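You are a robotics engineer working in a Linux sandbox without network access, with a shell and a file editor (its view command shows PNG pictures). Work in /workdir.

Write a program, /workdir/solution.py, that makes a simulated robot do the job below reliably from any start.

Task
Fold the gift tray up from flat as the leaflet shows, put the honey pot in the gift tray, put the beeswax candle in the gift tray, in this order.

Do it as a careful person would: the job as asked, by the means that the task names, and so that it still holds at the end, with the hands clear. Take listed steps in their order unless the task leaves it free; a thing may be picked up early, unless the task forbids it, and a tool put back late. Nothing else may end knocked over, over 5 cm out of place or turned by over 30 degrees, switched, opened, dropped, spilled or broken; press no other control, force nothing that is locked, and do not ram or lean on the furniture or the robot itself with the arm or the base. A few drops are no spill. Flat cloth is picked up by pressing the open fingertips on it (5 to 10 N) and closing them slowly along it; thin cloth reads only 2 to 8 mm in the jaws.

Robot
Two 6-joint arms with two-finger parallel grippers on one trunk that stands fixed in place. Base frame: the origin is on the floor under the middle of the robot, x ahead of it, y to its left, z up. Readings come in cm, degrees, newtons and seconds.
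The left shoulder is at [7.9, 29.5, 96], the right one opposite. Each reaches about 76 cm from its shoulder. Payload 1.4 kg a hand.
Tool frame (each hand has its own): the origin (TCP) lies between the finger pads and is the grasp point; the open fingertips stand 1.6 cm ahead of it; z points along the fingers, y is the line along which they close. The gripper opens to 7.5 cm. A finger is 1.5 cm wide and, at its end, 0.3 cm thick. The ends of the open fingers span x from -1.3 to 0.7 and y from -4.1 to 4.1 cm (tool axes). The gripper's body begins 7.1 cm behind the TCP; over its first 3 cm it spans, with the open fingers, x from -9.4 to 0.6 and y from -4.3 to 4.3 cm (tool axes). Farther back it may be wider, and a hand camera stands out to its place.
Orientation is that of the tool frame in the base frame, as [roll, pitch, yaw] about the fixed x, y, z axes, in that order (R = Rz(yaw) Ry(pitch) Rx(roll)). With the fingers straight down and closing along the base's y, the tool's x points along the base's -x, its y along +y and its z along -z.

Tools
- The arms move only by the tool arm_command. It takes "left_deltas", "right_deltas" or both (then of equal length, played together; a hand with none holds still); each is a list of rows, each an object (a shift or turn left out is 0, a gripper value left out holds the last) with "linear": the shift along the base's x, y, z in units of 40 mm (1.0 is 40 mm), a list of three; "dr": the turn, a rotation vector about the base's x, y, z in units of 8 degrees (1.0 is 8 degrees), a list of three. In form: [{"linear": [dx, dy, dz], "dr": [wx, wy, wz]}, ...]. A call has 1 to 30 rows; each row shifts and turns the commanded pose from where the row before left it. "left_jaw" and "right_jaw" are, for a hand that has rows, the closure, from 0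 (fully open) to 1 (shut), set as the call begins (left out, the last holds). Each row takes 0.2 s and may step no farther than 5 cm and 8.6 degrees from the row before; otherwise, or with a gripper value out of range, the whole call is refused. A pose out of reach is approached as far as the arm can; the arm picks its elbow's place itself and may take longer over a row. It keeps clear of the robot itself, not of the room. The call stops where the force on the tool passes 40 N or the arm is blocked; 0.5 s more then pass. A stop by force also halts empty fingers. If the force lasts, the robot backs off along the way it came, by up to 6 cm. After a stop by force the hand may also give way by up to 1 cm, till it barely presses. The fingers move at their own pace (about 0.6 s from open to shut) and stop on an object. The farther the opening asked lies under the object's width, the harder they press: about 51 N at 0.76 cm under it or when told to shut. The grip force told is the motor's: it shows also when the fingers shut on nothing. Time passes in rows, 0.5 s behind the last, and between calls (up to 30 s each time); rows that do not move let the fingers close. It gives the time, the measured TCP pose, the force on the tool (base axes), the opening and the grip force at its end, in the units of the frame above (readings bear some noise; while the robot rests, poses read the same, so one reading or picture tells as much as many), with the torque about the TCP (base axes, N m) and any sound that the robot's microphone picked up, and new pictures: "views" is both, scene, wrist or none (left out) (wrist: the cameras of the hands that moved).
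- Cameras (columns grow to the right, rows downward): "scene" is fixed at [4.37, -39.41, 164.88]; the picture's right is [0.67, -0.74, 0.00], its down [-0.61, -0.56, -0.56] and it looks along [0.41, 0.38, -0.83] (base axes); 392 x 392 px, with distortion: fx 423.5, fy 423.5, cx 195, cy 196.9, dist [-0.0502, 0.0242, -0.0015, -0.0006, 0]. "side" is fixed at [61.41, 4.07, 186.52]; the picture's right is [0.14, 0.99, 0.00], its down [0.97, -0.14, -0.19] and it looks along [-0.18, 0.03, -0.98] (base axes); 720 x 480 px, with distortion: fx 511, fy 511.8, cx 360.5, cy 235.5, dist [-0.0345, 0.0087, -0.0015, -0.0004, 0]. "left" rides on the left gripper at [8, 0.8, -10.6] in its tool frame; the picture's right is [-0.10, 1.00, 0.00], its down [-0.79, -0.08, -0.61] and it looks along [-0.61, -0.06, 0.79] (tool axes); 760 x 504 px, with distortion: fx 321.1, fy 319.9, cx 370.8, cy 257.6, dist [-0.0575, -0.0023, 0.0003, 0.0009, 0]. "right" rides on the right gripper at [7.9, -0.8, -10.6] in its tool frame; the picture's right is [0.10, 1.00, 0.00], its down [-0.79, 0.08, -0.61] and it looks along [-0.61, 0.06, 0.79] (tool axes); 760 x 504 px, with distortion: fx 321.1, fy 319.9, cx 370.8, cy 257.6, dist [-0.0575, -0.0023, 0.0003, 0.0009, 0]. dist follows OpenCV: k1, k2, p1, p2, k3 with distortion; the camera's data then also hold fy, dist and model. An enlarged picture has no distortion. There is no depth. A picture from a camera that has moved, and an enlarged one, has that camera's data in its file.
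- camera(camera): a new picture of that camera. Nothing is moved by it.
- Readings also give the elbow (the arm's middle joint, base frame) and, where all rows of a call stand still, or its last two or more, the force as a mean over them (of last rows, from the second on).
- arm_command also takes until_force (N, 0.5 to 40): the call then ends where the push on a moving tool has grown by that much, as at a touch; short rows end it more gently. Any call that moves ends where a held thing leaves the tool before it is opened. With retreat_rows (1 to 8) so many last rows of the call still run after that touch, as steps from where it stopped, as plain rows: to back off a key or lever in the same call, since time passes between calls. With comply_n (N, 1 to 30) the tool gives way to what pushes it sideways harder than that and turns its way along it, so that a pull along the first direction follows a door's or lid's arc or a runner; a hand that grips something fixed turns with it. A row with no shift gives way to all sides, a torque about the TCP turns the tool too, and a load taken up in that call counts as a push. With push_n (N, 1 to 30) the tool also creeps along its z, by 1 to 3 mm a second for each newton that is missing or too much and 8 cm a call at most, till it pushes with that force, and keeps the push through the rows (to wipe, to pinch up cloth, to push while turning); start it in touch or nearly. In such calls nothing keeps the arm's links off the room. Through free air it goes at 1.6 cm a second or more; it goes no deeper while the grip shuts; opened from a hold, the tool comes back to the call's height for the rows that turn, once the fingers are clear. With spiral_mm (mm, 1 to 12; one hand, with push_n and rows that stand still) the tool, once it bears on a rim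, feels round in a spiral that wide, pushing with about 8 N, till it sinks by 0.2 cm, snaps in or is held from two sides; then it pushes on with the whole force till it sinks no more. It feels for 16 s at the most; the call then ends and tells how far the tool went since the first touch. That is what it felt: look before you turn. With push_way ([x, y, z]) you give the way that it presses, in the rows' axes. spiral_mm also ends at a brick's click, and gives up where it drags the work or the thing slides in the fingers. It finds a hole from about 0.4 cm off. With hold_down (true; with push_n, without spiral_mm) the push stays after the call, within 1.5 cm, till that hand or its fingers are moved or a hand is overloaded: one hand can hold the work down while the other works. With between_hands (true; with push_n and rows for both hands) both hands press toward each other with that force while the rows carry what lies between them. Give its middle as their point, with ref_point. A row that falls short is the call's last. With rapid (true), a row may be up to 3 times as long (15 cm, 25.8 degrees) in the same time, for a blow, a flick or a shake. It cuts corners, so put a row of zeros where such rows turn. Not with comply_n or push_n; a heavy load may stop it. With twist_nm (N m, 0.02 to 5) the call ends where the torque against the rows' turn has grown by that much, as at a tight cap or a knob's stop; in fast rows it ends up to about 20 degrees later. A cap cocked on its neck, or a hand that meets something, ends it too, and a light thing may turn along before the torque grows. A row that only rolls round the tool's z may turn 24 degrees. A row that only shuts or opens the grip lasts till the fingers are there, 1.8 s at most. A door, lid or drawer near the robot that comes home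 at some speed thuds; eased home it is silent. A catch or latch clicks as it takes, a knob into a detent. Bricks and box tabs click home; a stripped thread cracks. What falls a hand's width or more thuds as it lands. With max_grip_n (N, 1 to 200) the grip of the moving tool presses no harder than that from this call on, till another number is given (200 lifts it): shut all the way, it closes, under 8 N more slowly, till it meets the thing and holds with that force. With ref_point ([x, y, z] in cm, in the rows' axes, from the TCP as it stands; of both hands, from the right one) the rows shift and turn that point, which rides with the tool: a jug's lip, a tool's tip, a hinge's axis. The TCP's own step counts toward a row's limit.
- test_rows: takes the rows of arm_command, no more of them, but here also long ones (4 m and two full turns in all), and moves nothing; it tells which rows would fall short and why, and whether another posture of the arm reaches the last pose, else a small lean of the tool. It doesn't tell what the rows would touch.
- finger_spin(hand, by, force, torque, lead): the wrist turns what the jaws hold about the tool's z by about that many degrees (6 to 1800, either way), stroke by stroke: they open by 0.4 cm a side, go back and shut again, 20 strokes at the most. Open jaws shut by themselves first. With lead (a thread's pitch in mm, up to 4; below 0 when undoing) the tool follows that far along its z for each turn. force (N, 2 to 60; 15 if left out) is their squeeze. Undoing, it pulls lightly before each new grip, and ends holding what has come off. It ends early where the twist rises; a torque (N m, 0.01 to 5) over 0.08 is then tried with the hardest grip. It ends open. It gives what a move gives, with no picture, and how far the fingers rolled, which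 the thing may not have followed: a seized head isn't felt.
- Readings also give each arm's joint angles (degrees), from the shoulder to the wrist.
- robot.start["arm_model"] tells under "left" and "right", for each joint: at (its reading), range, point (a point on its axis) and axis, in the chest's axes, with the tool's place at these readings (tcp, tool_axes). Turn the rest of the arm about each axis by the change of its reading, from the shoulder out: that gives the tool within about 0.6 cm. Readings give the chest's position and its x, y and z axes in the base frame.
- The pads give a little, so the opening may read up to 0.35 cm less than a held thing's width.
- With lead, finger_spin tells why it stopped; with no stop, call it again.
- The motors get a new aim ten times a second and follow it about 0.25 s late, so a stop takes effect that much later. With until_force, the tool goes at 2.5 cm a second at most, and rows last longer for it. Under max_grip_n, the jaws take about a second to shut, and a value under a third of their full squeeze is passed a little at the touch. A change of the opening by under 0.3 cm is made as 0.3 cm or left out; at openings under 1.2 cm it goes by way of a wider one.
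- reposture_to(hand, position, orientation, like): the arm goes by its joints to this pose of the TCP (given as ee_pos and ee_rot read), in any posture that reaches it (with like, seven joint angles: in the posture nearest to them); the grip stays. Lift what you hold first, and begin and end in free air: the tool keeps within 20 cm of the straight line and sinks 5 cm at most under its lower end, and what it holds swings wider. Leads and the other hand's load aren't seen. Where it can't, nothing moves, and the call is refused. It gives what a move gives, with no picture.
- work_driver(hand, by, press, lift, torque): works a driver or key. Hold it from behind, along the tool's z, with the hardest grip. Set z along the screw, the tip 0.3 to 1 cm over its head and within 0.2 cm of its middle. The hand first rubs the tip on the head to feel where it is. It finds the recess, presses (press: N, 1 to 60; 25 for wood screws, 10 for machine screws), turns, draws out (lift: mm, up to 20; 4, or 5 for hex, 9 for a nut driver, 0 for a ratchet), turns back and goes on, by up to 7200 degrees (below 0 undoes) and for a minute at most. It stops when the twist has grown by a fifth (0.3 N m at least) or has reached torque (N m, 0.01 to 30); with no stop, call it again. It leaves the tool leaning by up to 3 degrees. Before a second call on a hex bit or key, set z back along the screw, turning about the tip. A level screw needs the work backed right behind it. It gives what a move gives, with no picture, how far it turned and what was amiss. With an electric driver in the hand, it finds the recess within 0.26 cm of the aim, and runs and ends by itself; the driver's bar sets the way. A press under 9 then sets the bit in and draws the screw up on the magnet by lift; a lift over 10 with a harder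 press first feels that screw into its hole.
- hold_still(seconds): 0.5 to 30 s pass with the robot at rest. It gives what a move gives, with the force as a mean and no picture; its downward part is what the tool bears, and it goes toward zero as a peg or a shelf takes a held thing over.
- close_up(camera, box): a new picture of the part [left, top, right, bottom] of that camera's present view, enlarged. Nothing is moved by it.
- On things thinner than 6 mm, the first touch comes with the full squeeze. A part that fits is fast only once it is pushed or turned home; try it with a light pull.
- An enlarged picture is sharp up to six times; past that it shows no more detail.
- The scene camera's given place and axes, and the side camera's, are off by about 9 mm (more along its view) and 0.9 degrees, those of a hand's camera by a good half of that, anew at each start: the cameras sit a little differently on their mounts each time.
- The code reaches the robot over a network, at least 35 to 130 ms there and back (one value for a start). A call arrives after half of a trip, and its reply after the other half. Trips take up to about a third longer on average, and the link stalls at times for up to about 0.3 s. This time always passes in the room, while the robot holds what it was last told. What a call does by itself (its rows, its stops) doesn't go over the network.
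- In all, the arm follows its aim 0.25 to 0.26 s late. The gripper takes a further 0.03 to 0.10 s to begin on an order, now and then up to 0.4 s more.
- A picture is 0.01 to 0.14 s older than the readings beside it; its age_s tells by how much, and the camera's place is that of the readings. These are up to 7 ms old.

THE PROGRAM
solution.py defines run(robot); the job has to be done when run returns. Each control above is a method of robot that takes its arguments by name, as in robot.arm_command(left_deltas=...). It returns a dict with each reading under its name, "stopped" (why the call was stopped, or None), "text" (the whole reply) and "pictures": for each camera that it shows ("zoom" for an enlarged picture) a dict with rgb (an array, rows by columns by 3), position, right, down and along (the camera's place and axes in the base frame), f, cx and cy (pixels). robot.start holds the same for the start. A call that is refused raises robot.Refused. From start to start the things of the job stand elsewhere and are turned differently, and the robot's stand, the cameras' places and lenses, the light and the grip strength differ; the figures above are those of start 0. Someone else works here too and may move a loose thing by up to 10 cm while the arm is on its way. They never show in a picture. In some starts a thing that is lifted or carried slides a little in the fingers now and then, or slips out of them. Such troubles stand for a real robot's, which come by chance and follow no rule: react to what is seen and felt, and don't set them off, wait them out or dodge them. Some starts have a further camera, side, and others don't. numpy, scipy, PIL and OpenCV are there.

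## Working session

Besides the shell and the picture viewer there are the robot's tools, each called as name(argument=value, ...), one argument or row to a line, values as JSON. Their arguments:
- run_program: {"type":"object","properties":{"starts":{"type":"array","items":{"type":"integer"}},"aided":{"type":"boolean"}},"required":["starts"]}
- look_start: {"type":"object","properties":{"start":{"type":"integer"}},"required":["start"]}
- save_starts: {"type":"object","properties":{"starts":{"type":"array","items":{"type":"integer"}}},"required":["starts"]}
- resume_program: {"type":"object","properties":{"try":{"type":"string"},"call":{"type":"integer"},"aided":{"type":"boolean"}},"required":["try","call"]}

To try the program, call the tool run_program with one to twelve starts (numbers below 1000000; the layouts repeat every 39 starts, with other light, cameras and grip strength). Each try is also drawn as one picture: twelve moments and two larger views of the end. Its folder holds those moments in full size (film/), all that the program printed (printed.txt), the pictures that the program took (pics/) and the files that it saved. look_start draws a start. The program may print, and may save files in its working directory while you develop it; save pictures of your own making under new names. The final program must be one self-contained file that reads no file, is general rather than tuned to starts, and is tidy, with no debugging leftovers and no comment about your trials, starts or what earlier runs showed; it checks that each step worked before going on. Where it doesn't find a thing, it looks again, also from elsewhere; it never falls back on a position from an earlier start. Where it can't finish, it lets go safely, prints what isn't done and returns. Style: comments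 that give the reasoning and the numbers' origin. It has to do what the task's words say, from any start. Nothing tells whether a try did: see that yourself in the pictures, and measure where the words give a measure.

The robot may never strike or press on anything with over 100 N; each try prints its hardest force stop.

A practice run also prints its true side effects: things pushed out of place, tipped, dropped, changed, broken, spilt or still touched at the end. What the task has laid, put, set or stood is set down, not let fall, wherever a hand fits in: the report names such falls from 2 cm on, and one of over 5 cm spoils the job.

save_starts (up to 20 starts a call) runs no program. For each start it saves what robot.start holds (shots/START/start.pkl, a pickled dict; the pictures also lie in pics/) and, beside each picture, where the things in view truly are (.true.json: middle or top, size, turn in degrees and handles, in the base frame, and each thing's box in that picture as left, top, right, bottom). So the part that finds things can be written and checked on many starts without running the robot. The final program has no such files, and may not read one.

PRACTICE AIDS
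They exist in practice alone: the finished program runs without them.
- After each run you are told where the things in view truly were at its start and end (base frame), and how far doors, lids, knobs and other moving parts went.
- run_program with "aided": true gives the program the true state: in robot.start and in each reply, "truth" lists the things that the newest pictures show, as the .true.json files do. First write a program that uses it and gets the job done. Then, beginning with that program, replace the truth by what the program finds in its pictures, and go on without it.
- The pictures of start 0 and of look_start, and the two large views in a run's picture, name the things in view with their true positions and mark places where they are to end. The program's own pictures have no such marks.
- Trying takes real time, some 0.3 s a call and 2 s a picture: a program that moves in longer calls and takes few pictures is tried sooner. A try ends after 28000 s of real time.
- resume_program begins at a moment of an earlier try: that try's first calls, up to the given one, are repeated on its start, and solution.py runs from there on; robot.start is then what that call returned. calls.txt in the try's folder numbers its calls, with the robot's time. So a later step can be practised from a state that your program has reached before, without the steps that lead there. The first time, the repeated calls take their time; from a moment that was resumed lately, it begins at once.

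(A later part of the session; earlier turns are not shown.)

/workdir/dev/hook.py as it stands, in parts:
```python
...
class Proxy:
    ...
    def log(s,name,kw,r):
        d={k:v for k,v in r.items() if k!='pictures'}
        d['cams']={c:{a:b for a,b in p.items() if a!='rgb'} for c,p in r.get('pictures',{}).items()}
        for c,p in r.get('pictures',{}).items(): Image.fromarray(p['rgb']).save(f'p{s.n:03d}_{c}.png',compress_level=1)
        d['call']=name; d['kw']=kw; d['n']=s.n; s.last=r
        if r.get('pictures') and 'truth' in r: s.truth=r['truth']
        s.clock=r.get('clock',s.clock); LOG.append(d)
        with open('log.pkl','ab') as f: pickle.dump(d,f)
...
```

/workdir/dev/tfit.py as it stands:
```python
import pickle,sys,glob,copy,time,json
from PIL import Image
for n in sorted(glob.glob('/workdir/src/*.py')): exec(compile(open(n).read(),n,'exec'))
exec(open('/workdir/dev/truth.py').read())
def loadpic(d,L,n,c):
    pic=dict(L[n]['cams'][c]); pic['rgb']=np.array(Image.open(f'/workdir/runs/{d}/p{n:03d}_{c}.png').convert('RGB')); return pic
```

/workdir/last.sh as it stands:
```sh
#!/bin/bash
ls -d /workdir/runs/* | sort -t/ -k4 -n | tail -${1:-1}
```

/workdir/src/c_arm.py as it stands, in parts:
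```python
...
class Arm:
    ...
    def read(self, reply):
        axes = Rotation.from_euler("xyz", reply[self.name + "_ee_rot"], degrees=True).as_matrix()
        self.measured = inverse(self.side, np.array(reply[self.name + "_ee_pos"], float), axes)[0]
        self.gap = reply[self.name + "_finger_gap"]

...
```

```bash
cd /workdir && for d in $(./last.sh 2); do echo $d; grep -v "survey:" $d/out.txt | cut -c1-200 | tail -60; done
```

```text
/workdir/runs/021_start2
39 fit21 l ok  133/149 m1 (28.5,9.1,0.0) l0,-0 y12.7 W0/0 E0/0/0/0 O-0/0/0/0/0/-0 | T (29.8,8.8,0.1) l0,0 y13.0 W0/-0 E0/1/1/0 O0/-0/-0/-0/0/-0
39 fit22 r ok  94/106 m1 (28.4,9.0,0.0) l0,-0 y12.7 W0/0 E0/0/0/0 O-0/0/0/0/0/-0 | T (29.8,8.8,0.1) l0,0 y13.0 W0/-0 E0/1/1/0 O0/-0/-0/-0/0/-0
40 t52 slide:934 l aim [26.57 17.35  0.32] off [-0.86  0.11  0.15] [0.5 1.8 0.6] gap 0.0 F [ 0.  0. -7.]
40 t52 slide:934 r aim [36.16  2.08  0.31] off [-0.3  -0.28  0.14] [-0.1  0.9  0.5] gap 0.0 F [ 0.  0. -7.]
41 t55 slide:940 l aim [26.5  17.5   7.31] off [-0.08 -0.21  0.31] [-0.7 -0.3 -0.7] gap 0.0
41 t55 slide:940 r aim [32.5   0.5   7.29] off [-0.2   0.08  0.06] [ 0.1  0.8 -0.3] gap 0.0
43 fit23 l ok  152/159 m1 (28.3,9.2,0.0) l0,-0 y11.9 W0/0 E0/0/0/0 O-0/0/0/0/-0/-0 | T (29.5,8.8,0.1) l0,0 y12.0 W-0/-0 E0/1/1/0 O0/-0/-0/-0/0/-0
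43 fit24 r ok  117/127 m3 (28.2,9.1,0.0) l0,-0 y11.9 W0/0 E0/0/0/0 O0/0/0/0/-0/-0 | T (29.5,8.8,0.1) l0,0 y12.0 W-0/-0 E0/1/1/0 O0/-0/-0/-0/0/-0
   choose slide the blank 400 best 3.3 took 3.3  l cam-135 tilt0 way0 r cam180 tilt0 way0
45 t58 slide:926 l aim [26.49 17.46  4.32] off [-0.75  0.05 -0.21] [-0.1  1.4 -0.6] gap 0.0
45 t58 slide:926 r aim [35.86  2.06  4.3 ] off [-0.49 -0.29 -0.68] [-0.2  1.2  0.5] gap 0.0
47 fit25 l ok  134/148 m0 (28.2,9.1,0.0) l0,-0 y11.9 W0/0 E0/0/0/0 O0/0/0/0/-0/-0 | T (29.5,8.8,0.1) l0,0 y12.0 W-0/-0 E0/1/1/0 O0/-0/-0/-0/0/-0
47 fit26 r ok  92/104 m1 (28.2,9.1,0.0) l0,-0 y11.9 W0/0 E0/0/0/0 O0/0/0/0/-0/-0 | T (29.5,8.8,0.1) l0,0 y12.0 W-0/-0 E0/1/1/0 O0/-0/-0/-0/0/-0
48 t60 slide:934 l aim [26.49 17.46  0.32] off [-0.91  0.17  0.16] [-0.1  1.9 -0.3] gap 0.0 F [ 0.  0. -7.]
48 t60 slide:934 r aim [35.86  2.06  0.3 ] off [-0.52 -0.33  0.14] [-0.   1.   0.6] gap 0.0 F [ 0.  0. -7.]
49 t62 slide:940 l aim [26.5  17.5   7.31] off [-0.08 -0.2   0.37] [-1.3 -0.2 -0.7] gap 0.0
49 t62 slide:940 r aim [32.5   0.5   7.29] off [-0.1   0.12 -0.13] [-0.1  0.5 -0.4] gap 0.0
51 fit27 l ok  145/158 m1 (28.1,9.2,0.0) l0,-0 y11.3 W0/0 E0/0/0/0 O0/0/0/0/-0/-0 | T (29.4,8.8,0.1) l0,0 y11.0 W-0/0 E0/1/1/0 O0/-0/-0/-0/0/-0
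51 fit28 r ok  116/125 m2 (28.0,9.2,0.0) l0,0 y11.3 W0/0 E0/0/0/0 O0/0/0/0/-0/-0 | T (29.4,8.8,0.1) l0,0 y11.0 W-0/0 E0/1/1/0 O0/-0/-0/-0/0/-0
   choose slide the blank 400 best 3.3 took 3.3  l cam-135 tilt0 way0 r cam180 tilt0 way0
53 t65 slide:926 l aim [26.37 17.5   4.32] off [-0.73 -0.   -0.39] [-0.5  1.5 -0.8] gap 0.0
53 t65 slide:926 r aim [35.58  2.    4.3 ] off [-0.12 -0.2  -0.46] [-0.   0.8  0.4] gap 0.0
55 fit29 l ok  130/149 m2 (28.0,9.1,0.0) l0,0 y11.3 W0/0 E0/0/0/0 O0/0/0/0/-0/-0 | T (29.4,8.8,0.1) l0,0 y11.0 W-0/0 E0/1/1/0 O0/-0/-0/-0/0/-0
55 fit30 r ok  96/106 m1 (28.0,9.1,0.0) l0,0 y11.2 W0/0 E0/0/0/0 O0/0/0/0/-0/-0 | T (29.4,8.8,0.1) l0,0 y11.0 W-0/0 E0/1/1/0 O0/-0/-0/-0/0/-0
56 t67 slide:934 l aim [26.37 17.5   0.32] off [-0.94  0.18  0.13] [-0.2  1.8 -0.7] gap 0.0 F [ 0.  0. -7.]
56 t67 slide:934 r aim [35.58  2.    0.3 ] off [-0.34 -0.38  0.11] [-0.2  0.9  0.5] gap 0.0 F [ 0.  0. -7.]
57 t70 slide:940 l aim [26.5  17.5   7.31] off [ 0.08 -0.22  0.19] [-1.1 -0.2 -0.4] gap 0.0
57 t70 slide:940 r aim [32.5   0.5   7.29] off [-0.25  0.18 -0.27] [-0.1  0.6 -0.2] gap 0.0
59 fit31 l ok  145/158 m1 (28.0,9.1,0.0) l0,-0 y10.8 W0/0 E0/0/0/0 O0/0/0/0/-0/-0 | T (29.3,8.8,0.1) l0,0 y11.0 W-0/-0 E0/1/1/0 O0/-0/-0/0/0/-0
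59 fit32 r ok  114/126 m2 (27.9,9.1,0.0) l0,0 y10.8 W0/0 E0/0/0/0 O0/0/0/0/-0/-0 | T (29.3,8.8,0.1) l0,0 y11.0 W-0/-0 E0/1/1/0 O0/-0/-0/0/0/-0
   choose slide the blank 400 best 3.3 took 3.3  l cam-135 tilt0 way0 r cam180 tilt0 way0
61 t73 slide:926 l aim [26.34 17.44  4.32] off [-0.57 -0.26 -0.32] [-0.6  1.4  0.6] gap 0.0
61 t73 slide:926 r aim [35.41  1.86  4.3 ] off [-0.34 -0.42 -0.33] [-0.1  0.9  0.3] gap 0.0
63 fit33 l ok  131/149 m2 (27.9,9.0,0.0) l0,0 y10.8 W0/0 E0/0/0/0 O0/0/0/0/-0/-0 | T (29.3,8.8,0.1) l0,0 y11.0 W-0/-0 E0/1/1/0 O0/-0/-0/0/0/-0
63 fit34 r ok  95/106 m0 (27.9,9.0,0.0) l0,0 y10.8 W0/0 E0/0/0/0 O0/0/0/0/-0/-0 | T (29.3,8.8,0.1) l0,0 y11.0 W-0/-0 E0/1/1/0 O0/-0/-0/0/0/-0
64 t75 slide:934 l aim [26.34 17.44  0.32] off [-0.72 -0.1   0.15] [-0.1  1.8  0.7] gap 0.0 F [ 0.  0. -7.]
64 t75 slide:934 r aim [35.41  1.86  0.3 ] off [-0.32 -0.31  0.11] [-0.2  0.9  0.3] gap 0.0 F [ 0.  0. -7.]
65 t78 slide:940 l aim [26.5  17.5   7.31] off [-0.1  -0.31  0.33] [-1.2 -0.1 -0.6] gap 0.0
65 t78 slide:940 r aim [32.5   0.5   7.29] off [-0.33 -0.03 -0.08] [-0.   0.5 -0.4] gap 0.0
67 fit35 l ok  140/157 m1 (27.9,9.2,0.0) l0,-0 y10.7 W0/0 E0/0/0/0 O0/0/0/0/-0/-0 | T (29.3,8.8,0.1) l0,0 y11.0 W-0/-0 E0/1/1/0 O0/-0/-0/0/0/-0
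67 fit36 r ok  117/126 m2 (27.9,9.1,0.0) l0,0 y10.6 W0/0 E0/0/0/0 O0/0/0/0/-0/-0 | T (29.3,8.8,0.1) l0,0 y11.0 W-0/-0 E0/1/1/0 O0/-0/-0/0/0/-0
   choose slide the blank 400 best 3.3 took 3.3  l cam-135 tilt0 way0 r cam180 tilt0 way0
69 t80 slide:926 l aim [26.3  17.49  4.32] off [-0.89 -0.13 -0.13] [-0.6  1.5  0. ] gap 0.0
69 t80 slide:926 r aim [35.33  1.89  4.29] off [-0.59 -0.22 -0.32] [0.  0.8 0.4] gap 0.0
71 fit37 l ok  134/151 m2 (27.8,9.1,0.0) l0,0 y10.6 W0/0 E0/0/0/0 O0/0/0/0/-0/-0 | T (29.3,8.8,0.1) l0,0 y11.0 W-0/-0 E0/1/1/0 O0/-0/-0/0/0/-0
71 fit38 r ok  98/109 m1 (27.9,9.0,0.0) l0,0 y10.6 W0/0 E0/0/0/0 O0/0/0/0/-0/-0 | T (29.3,8.8,0.1) l0,0 y11.0 W-0/-0 E0/1/1/0 O0/-0/-0/0/0/-0
72 t83 slide:934 l aim [26.3  17.49  0.32] off [-0.91 -0.02  0.12] [-0.2  1.9  0.1] gap 0.0 F [ 0.  0. -7.]
72 t83 slide:934 r aim [35.33  1.89  0.29] off [-0.5  -0.34  0.09] [0.3 1.3 0.5] gap 0.0 F [ 0.  0. -7.]
73 t86 slide:940 l aim [26.5  17.5   7.31] off [-0.07 -0.43  0.28] [-1.1  0.1 -0.6] gap 0.0
73 t86 slide:940 r aim [32.5   0.5   7.29] off [-0.22  0.07 -0.31] [-0.2  0.6 -0.2] gap 0.0
75 fit39 l ok  139/155 m1 (27.8,9.1,0.0) l0,-0 y10.3 W0/0 E0/0/0/0 O0/0/0/0/-0/-0 | T (29.2,8.8,0.1) l0,0 y11.0 W-0/-0 E0/1/1/0 O0/-0/-0/-0/0/-0
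75 fit40 r ok  114/125 m2 (27.8,9.1,0.0) l0,-0 y10.4 W0/0 E0/0/0/0 O0/0/0/0/-0/-0 | T (29.2,8.8,0.1) l0,0 y11.0 W-0/-0 E0/1/1/0 O0/-0/-0/-0/0/-0
Traceback (most recent call last):
  File "solution.py", line 1054, in run
    checkpoint(job,k); step()
                       ~~~~^^
  File "solution.py", line 952, in bring_to_edge
    raise Failed("the blank could not be brought to the table's edge")
<run_path>.Failed: the blank could not be brought to the table's edge

/workdir/runs/021_start24
11 fit2 l ok  227/267 m7 (52.2,6.5,-0.0) l0,-0 y-64.9 W0/-0 E0/0/-0/0 O0/0/0/-0/-0/-0 | T (51.2,7.3,0.0) l0,0 y-63.0 W-0/-0 E?/0/-0/-0 O0/-0/-0/0/-0/-0
11 fit3 r ok  67/102 m9 (51.8,6.3,-0.0) l0,0 y-64.9 W0/-0 E0/0/-0/0 O0/0/0/-0/-0/-0 | T (51.2,7.3,0.0) l0,0 y-63.0 W-0/-0 E?/0/-0/-0 O0/-0/-0/0/-0/-0
11 fit4 l ok  77/102 m4 (51.6,6.3,-0.0) l-0,0 y-65.0 W0/-0 E0/0/-0/-0 O0/0/0/-0/-0/-0 | T (51.2,7.3,0.0) l0,0 y-63.0 W-0/-0 E?/0/-0/-0 O0/-0/-0/0/-0/-0
11 fit5 r ok  110/133 m2 (51.5,6.4,-0.0) l-0,0 y-64.9 W0/-0 E0/0/-0/-0 O0/0/0/0/0/0 | T (51.2,7.3,0.0) l0,0 y-63.0 W-0/-0 E?/0/-0/-0 O0/-0/-0/0/-0/-0
11 fit6 l ok  220/242 m1 (51.6,6.4,-0.0) l-0,0 y-64.8 W0/-0 E0/0/-0/-0 O0/0/0/-0/-0/-0 | T (51.2,7.3,0.0) l0,0 y-63.0 W-0/-0 E?/0/-0/-0 O0/-0/-0/0/-0/-0
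11 fit7 r ok  172/234 m2 (51.6,6.5,-0.0) l-0,0 y-64.5 W0/-0 E0/0/-0/-0 O0/0/0/-0/-0/-0 | T (51.2,7.3,0.0) l0,0 y-63.0 W-0/-0 E?/0/-0/-0 O0/-0/-0/0/-0/-0
11 fit8 l ok  204/242 m9 (51.9,6.2,-0.0) l-0,0 y-64.7 W0/-0 E0/0/-0/-0 O0/0/0/-0/-0/-0 | T (51.2,7.3,0.0) l0,0 y-63.0 W-0/-0 E?/0/-0/-0 O0/-0/-0/0/-0/-0
edge 33.1999999999999 {'honey pot': array([60.4, 30.7, 74. ]), 'beeswax candle': array([ 55.7, -32.3,  74. ])} [array([ 0.77,  0.11, -0.63,  0.17, -0.02, -0.1 ,  0.21,  0.27, -1.56, -1.41, -1.59, -1.4
=== step 1 call 11 t11
   choose slide the blank 400 best 3.5 took 3.5  l cam90 tilt0 way0 r cam134 tilt15 way0
13 t19 slide:926 l aim [54.7  20.2   4.28] off [-0.17  0.11 -0.35] [-0.   0.6 -0.6] gap 0.0
13 t19 slide:926 r aim [49.19 -7.87  4.31] off [-0.35 -0.05 -0.46] [-0.5  0.8 -0.4] gap 0.0
15 fit9 l ok  151/211 m24 (51.9,6.3,-0.0) l0,0 y-64.4 W0/-0 E0/0/-0/-0 O0/0/0/0/0/0 | T (51.2,7.3,0.0) l0,0 y-63.0 W-0/-0 E-0/0/-0/-0 O0/-0/-0/0/-0/-0
15 fit10 r ok  100/120 m6 (51.9,6.2,-0.0) l0,0 y-64.5 W0/-0 E0/0/-0/-0 O0/0/0/0/0/0 | T (51.2,7.3,0.0) l0,0 y-63.0 W-0/-0 E-0/0/-0/-0 O0/-0/-0/0/-0/-0
16 t21 slide:934 l aim [54.7  20.2   0.28] off [-0.26 -0.01  0.36] [-0.2  0.6 -0.5] gap 0.0 F [ 0.  0. -7.]
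16 t21 slide:934 r aim [49.19 -7.87  0.31] off [-0.57 -0.22  0.01] [-0.6  1.  -0.4] gap 0.0 F [ 0.  0. -7.]
17 t26 slide:940 l aim [38.22 10.33  7.28] off [-0.21 -0.02 -0.09] [-0.   0.6  0.5] gap 0.0
17 t26 slide:940 r aim [ 56.18 -11.93   7.32] off [-0.01 -0.08 -0.42] [-0.1  0.6 -0.4] gap 0.0
19 fit11 l ok  201/271 m8 (47.2,0.6,0.0) l-0,0 y-22.5 W0/-0 E0/0/-0/-0 O0/0/0/-0/-0/-0 | T (46.8,2.0,0.1) l0,0 y-21.0 W0/-0 E0/0/-0/0 O0/0/0/0/0/-0
19 fit12 r ok  92/101 m4 (47.3,0.7,0.0) l-0,0 y-22.3 W0/-0 E0/0/-0/-0 O0/0/0/-0/-0/-0 | T (46.8,2.0,0.1) l0,0 y-21.0 W0/-0 E0/0/-0/0 O0/0/0/0/0/-0
   choose slide the blank 500 best 3.5 took 3.5  l cam90 tilt0 way0 r cam91 tilt15 way45
21 t30 slide:926 l aim [39.84 12.9   4.31] off [-0.2   0.19 -0.39] [ 0.2  0.9 -0.4] gap 0.0
21 t30 slide:926 r aim [ 54.68 -11.55   4.33] off [-0.46  0.01 -0.51] [-0.1  1.3 -0.2] gap 0.0
23 fit13 l ok  178/271 m5 (47.3,0.7,0.0) l-0,0 y-22.4 W0/-0 E0/0/0/-0 O0/0/0/0/0/0 | T (46.8,2.0,0.1) l0,0 y-21.0 W0/-0 E0/0/-0/0 O0/0/0/0/0/-0
23 fit14 r ok  94/94 m1 (47.3,0.7,0.0) l-0,0 y-22.4 W0/-0 E0/0/0/-0 O0/0/0/0/0/0 | T (46.8,2.0,0.1) l0,0 y-21.0 W0/-0 E0/0/-0/0 O0/0/0/0/0/-0
24 t32 slide:934 l aim [39.84 12.9   0.31] off [-0.5   0.23  0.11] [ 0.1  1.1 -0.8] gap 0.0 F [ 0.  0. -7.]
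24 t32 slide:934 r aim [ 54.68 -11.55   0.33] off [-0.5  -0.08  0.01] [-0.2  1.7 -0.3] gap 0.0 F [ 0.  0. -7.]
25 t35 slide:940 l aim [35.7   7.7   7.29] off [-0.34  0.11 -0.1 ] [0.  0.6 0.7] gap 0.0
25 t35 slide:940 r aim [58.7  -9.3   7.31] off [-0.12 -0.2  -0.66] [-0.4  0.3 -0.7] gap 0.0
27 fit15 l ok  209/262 m4 (47.5,-0.5,0.0) l-0,0 y-6.5 W0/-0 E0/0/0/-0 O0/0/0/0/0/0 | T (47.2,1.1,0.1) l0,0 y-5.0 W0/-0 E0/0/-0/0 O0/0/0/0/0/-0
27 fit16 r ok  92/92 m4 (47.5,-0.3,0.0) l-0,0 y-6.1 W0/-0 E0/0/0/-0 O0/0/0/0/0/0 | T (47.2,1.1,0.1) l0,0 y-5.0 W0/-0 E0/0/-0/0 O0/0/0/0/0/-0
   test left han (row 1: the arm would meet the other arm; short by 5.5 cm and 54.0 degrees; another postur
   test right ha (row 1: the arm would meet the other arm; short by 4.8 cm and 27.0 degrees; another postur
   test left han (row 1: the arm would meet the other arm; short by 3.4 cm and 47.0 degrees; another postur
   choose slide the blank 400 best 3.5 took 3.3  l cam-135 tilt0 way0 r cam-135 tilt0 way0
   !! 32 ['left hand out of reach, approached as far as the arm can=row 9 (row 9: the arm would meet the other arm; short by 0.1 cm and 4.0 degrees)', 'right hand out of reach, approached as far as th
32 t39 slide:926 l aim [35.71  8.87 13.91] off [0. 0. 0.] [0. 0. 0.] gap 0.0
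32 t39 slide:926 r aim [54.26 -7.87 14.14] off [0. 0. 0.] [0. 0. 0.] gap 0.0
Traceback (most recent call last):
  File "solution.py", line 1054, in run
    checkpoint(job,k); step()
                       ~~~~^^
  File "solution.py", line 951, in bring_to_edge
    self.slide(goal if askew < 20 else [max(self.edge + 14, 33), goal[1]], 0)
    ~~~~~~~~~~^^^^^^^^^^^^^^^^^^^^^^^^^^^^^^^^^^^^^^^^^^^^^^^^^^^^^^^^^^^^^^^
  File "solution.py", line 926, in slide
    self.travel({arm: poses[0] for arm, poses in paths.items()}, gaps=dict.fromkeys(self.arms, 0.0))
    ~~~~~~~~~~~^^^^^^^^^^^^^^^^^^^^^^^^^^^^^^^^^^^^^^^^^^^^^^^^^^^^^^^^^^^^^^^^^^^^^^^^^^^^^^^^^^^^^
  File "solution.py", line 788, in travel
    self.move({arm: r[:-2] + r[-2:-1] * (count - len(r) + 1) + r[-1:] for arm, r in routes.items()},
    ~~~~~~~~~^^^^^^^^^^^^^^^^^^^^^^^^^^^^^^^^^^^^^^^^^^^^^^^^^^^^^^^^^^^^^^^^^^^^^^^^^^^^^^^^^^^^^^^
  File "solution.py", line 1025, in move
    try: return move0(self,paths,*a,**k)
                ~~~~~^^^^^^^^^^^^^^^^^^^
  File "solution.py", line 755, in move
    raise Failed(f"a move ended early ({trouble})")
<run_path>.Failed: a move ended early (left hand out of reach, approached as far as the arm can)
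```

```bash
cd /workdir && cat > lagfit.py <<'E'
exec(open('dev/tfit.py').read())
def many(f):
    with open(f,'rb') as h:
        while True:
            try: yield pickle.load(h)
            except EOFError: return
for d in sys.argv[1:]:
  for dd in glob.glob(f'runs/{d}*'):
    R=[r for r in many(dd+'/lag.pkl') if not r[4].any() and abs(r[3]).max()>1e-3]
    for name in('left','right'):
        Q=[r for r in R if r[0]==name]; W=np.array([r[2] for r in Q]); E=np.array([r[3] for r in Q]); out=[]
        for j in range(6):
            p,m=E[W[:,j]>0.9,j],E[W[:,j]<-0.9,j]
            out.append('%5.2f~%.2f/%5.2f~%.2f'%(p.mean(),p.std(),m.mean(),m.std()) if len(p) and len(m) else '   -   ')
        print(dd[5:],name[0],len(Q),' | '.join(out))
E
python3 lagfit.py 021; python3 - <<'E'
import pickle
f=open('/workdir/runs/021_start2/log.pkl','rb')
while True:
    try: d=pickle.load(f)
    except EOFError: break
    if d['n'] in(45,48,49): print(d['n'],d['left_force'],d['right_force'],len(d['kw']['left_deltas']),[[round(x*4,2) for x in r.get('linear',[0,0,0])] for r in d['kw']['right_deltas']])
E
grep -h "^edge" runs/021_start2/out.txt | cut -c1-130
```

```text
021_start24 l 7  0.33~0.08/-0.25~0.08 |  1.08~0.18/-1.13~0.48 |  0.75~0.15/-1.36~0.39 |  0.65~0.18/-0.83~0.32 |  1.00~0.02/-0.80~0.22 |  0.62~0.07/-0.57~0.06
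021_start24 r 7  0.23~0.14/-0.61~0.18 |  0.97~0.16/-1.49~0.65 |  1.08~0.14/-1.25~0.76 |  1.01~0.52/-1.49~0.16 |  0.75~0.13/-0.88~0.06 |  0.68~0.12/-0.97~0.00
021_start2 l 19  0.38~0.16/-0.32~0.24 |  0.85~0.42/-0.94~0.44 |  0.53~0.31/-0.88~0.28 |  0.75~0.25/-1.07~0.40 |  0.86~0.08/-0.14~0.39 |  0.61~0.18/-0.49~0.25
021_start2 r 19  0.27~0.16/-0.21~0.20 |  1.31~0.33/-1.44~0.41 |  0.25~0.57/-0.88~0.38 |  0.71~0.20/-0.76~0.41 |  0.62~0.02/-0.60~0.16 |  0.83~0.23/-0.70~0.15
45 [0.4, -1.9, 2.3] [1.3, 0.5, 1.4] 8 [[-0.11, -0.1, 3.36], [-0.11, -0.1, 3.36], [1.97, 0.17, -1.94], [1.56, 0.62, -0.01], [0.1, 0.09, -3.26], [-0.24, -0.21, -4.07], [-0.07, -0.07, -3.22], [0, 0, 0]]
48 [-0.2, -0.4, 15.6] [-3.0, -2.5, 10.4] 5 [[-0.02, -0.02, -1.16], [-0.02, -0.02, -1.16], [-0.02, -0.02, -1.16], [-0.2, -0.42, -1.29], [-0.22, -0.44, -1.27]]
49 [-1.3, -0.9, -1.8] [0.4, 0.5, -2.9] 12 [[-2.29, 0.04, 2.0], [-1.27, -0.47, 0.07], [0.01, -0.48, 0.01], [-0.46, -0.3, 0.04], [1.07, 0.87, 0.12], [0.0, 0.0, 0.0], [0.44, 0.68, 2.42], [0.08, 0.33, 1.67], [-0.06, -0.06, 1.83], [-0.06, -0.06, 1.83], [-0.06, -0.06, 1.83], [0, 0, 0]]
edge 16.499999999999957 {'honey pot': array([44.1, 45.1, 74. ]), 'beeswax candle': array([ 40.5, -25.6,  74. ])} [array([ 0.69, -0
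```

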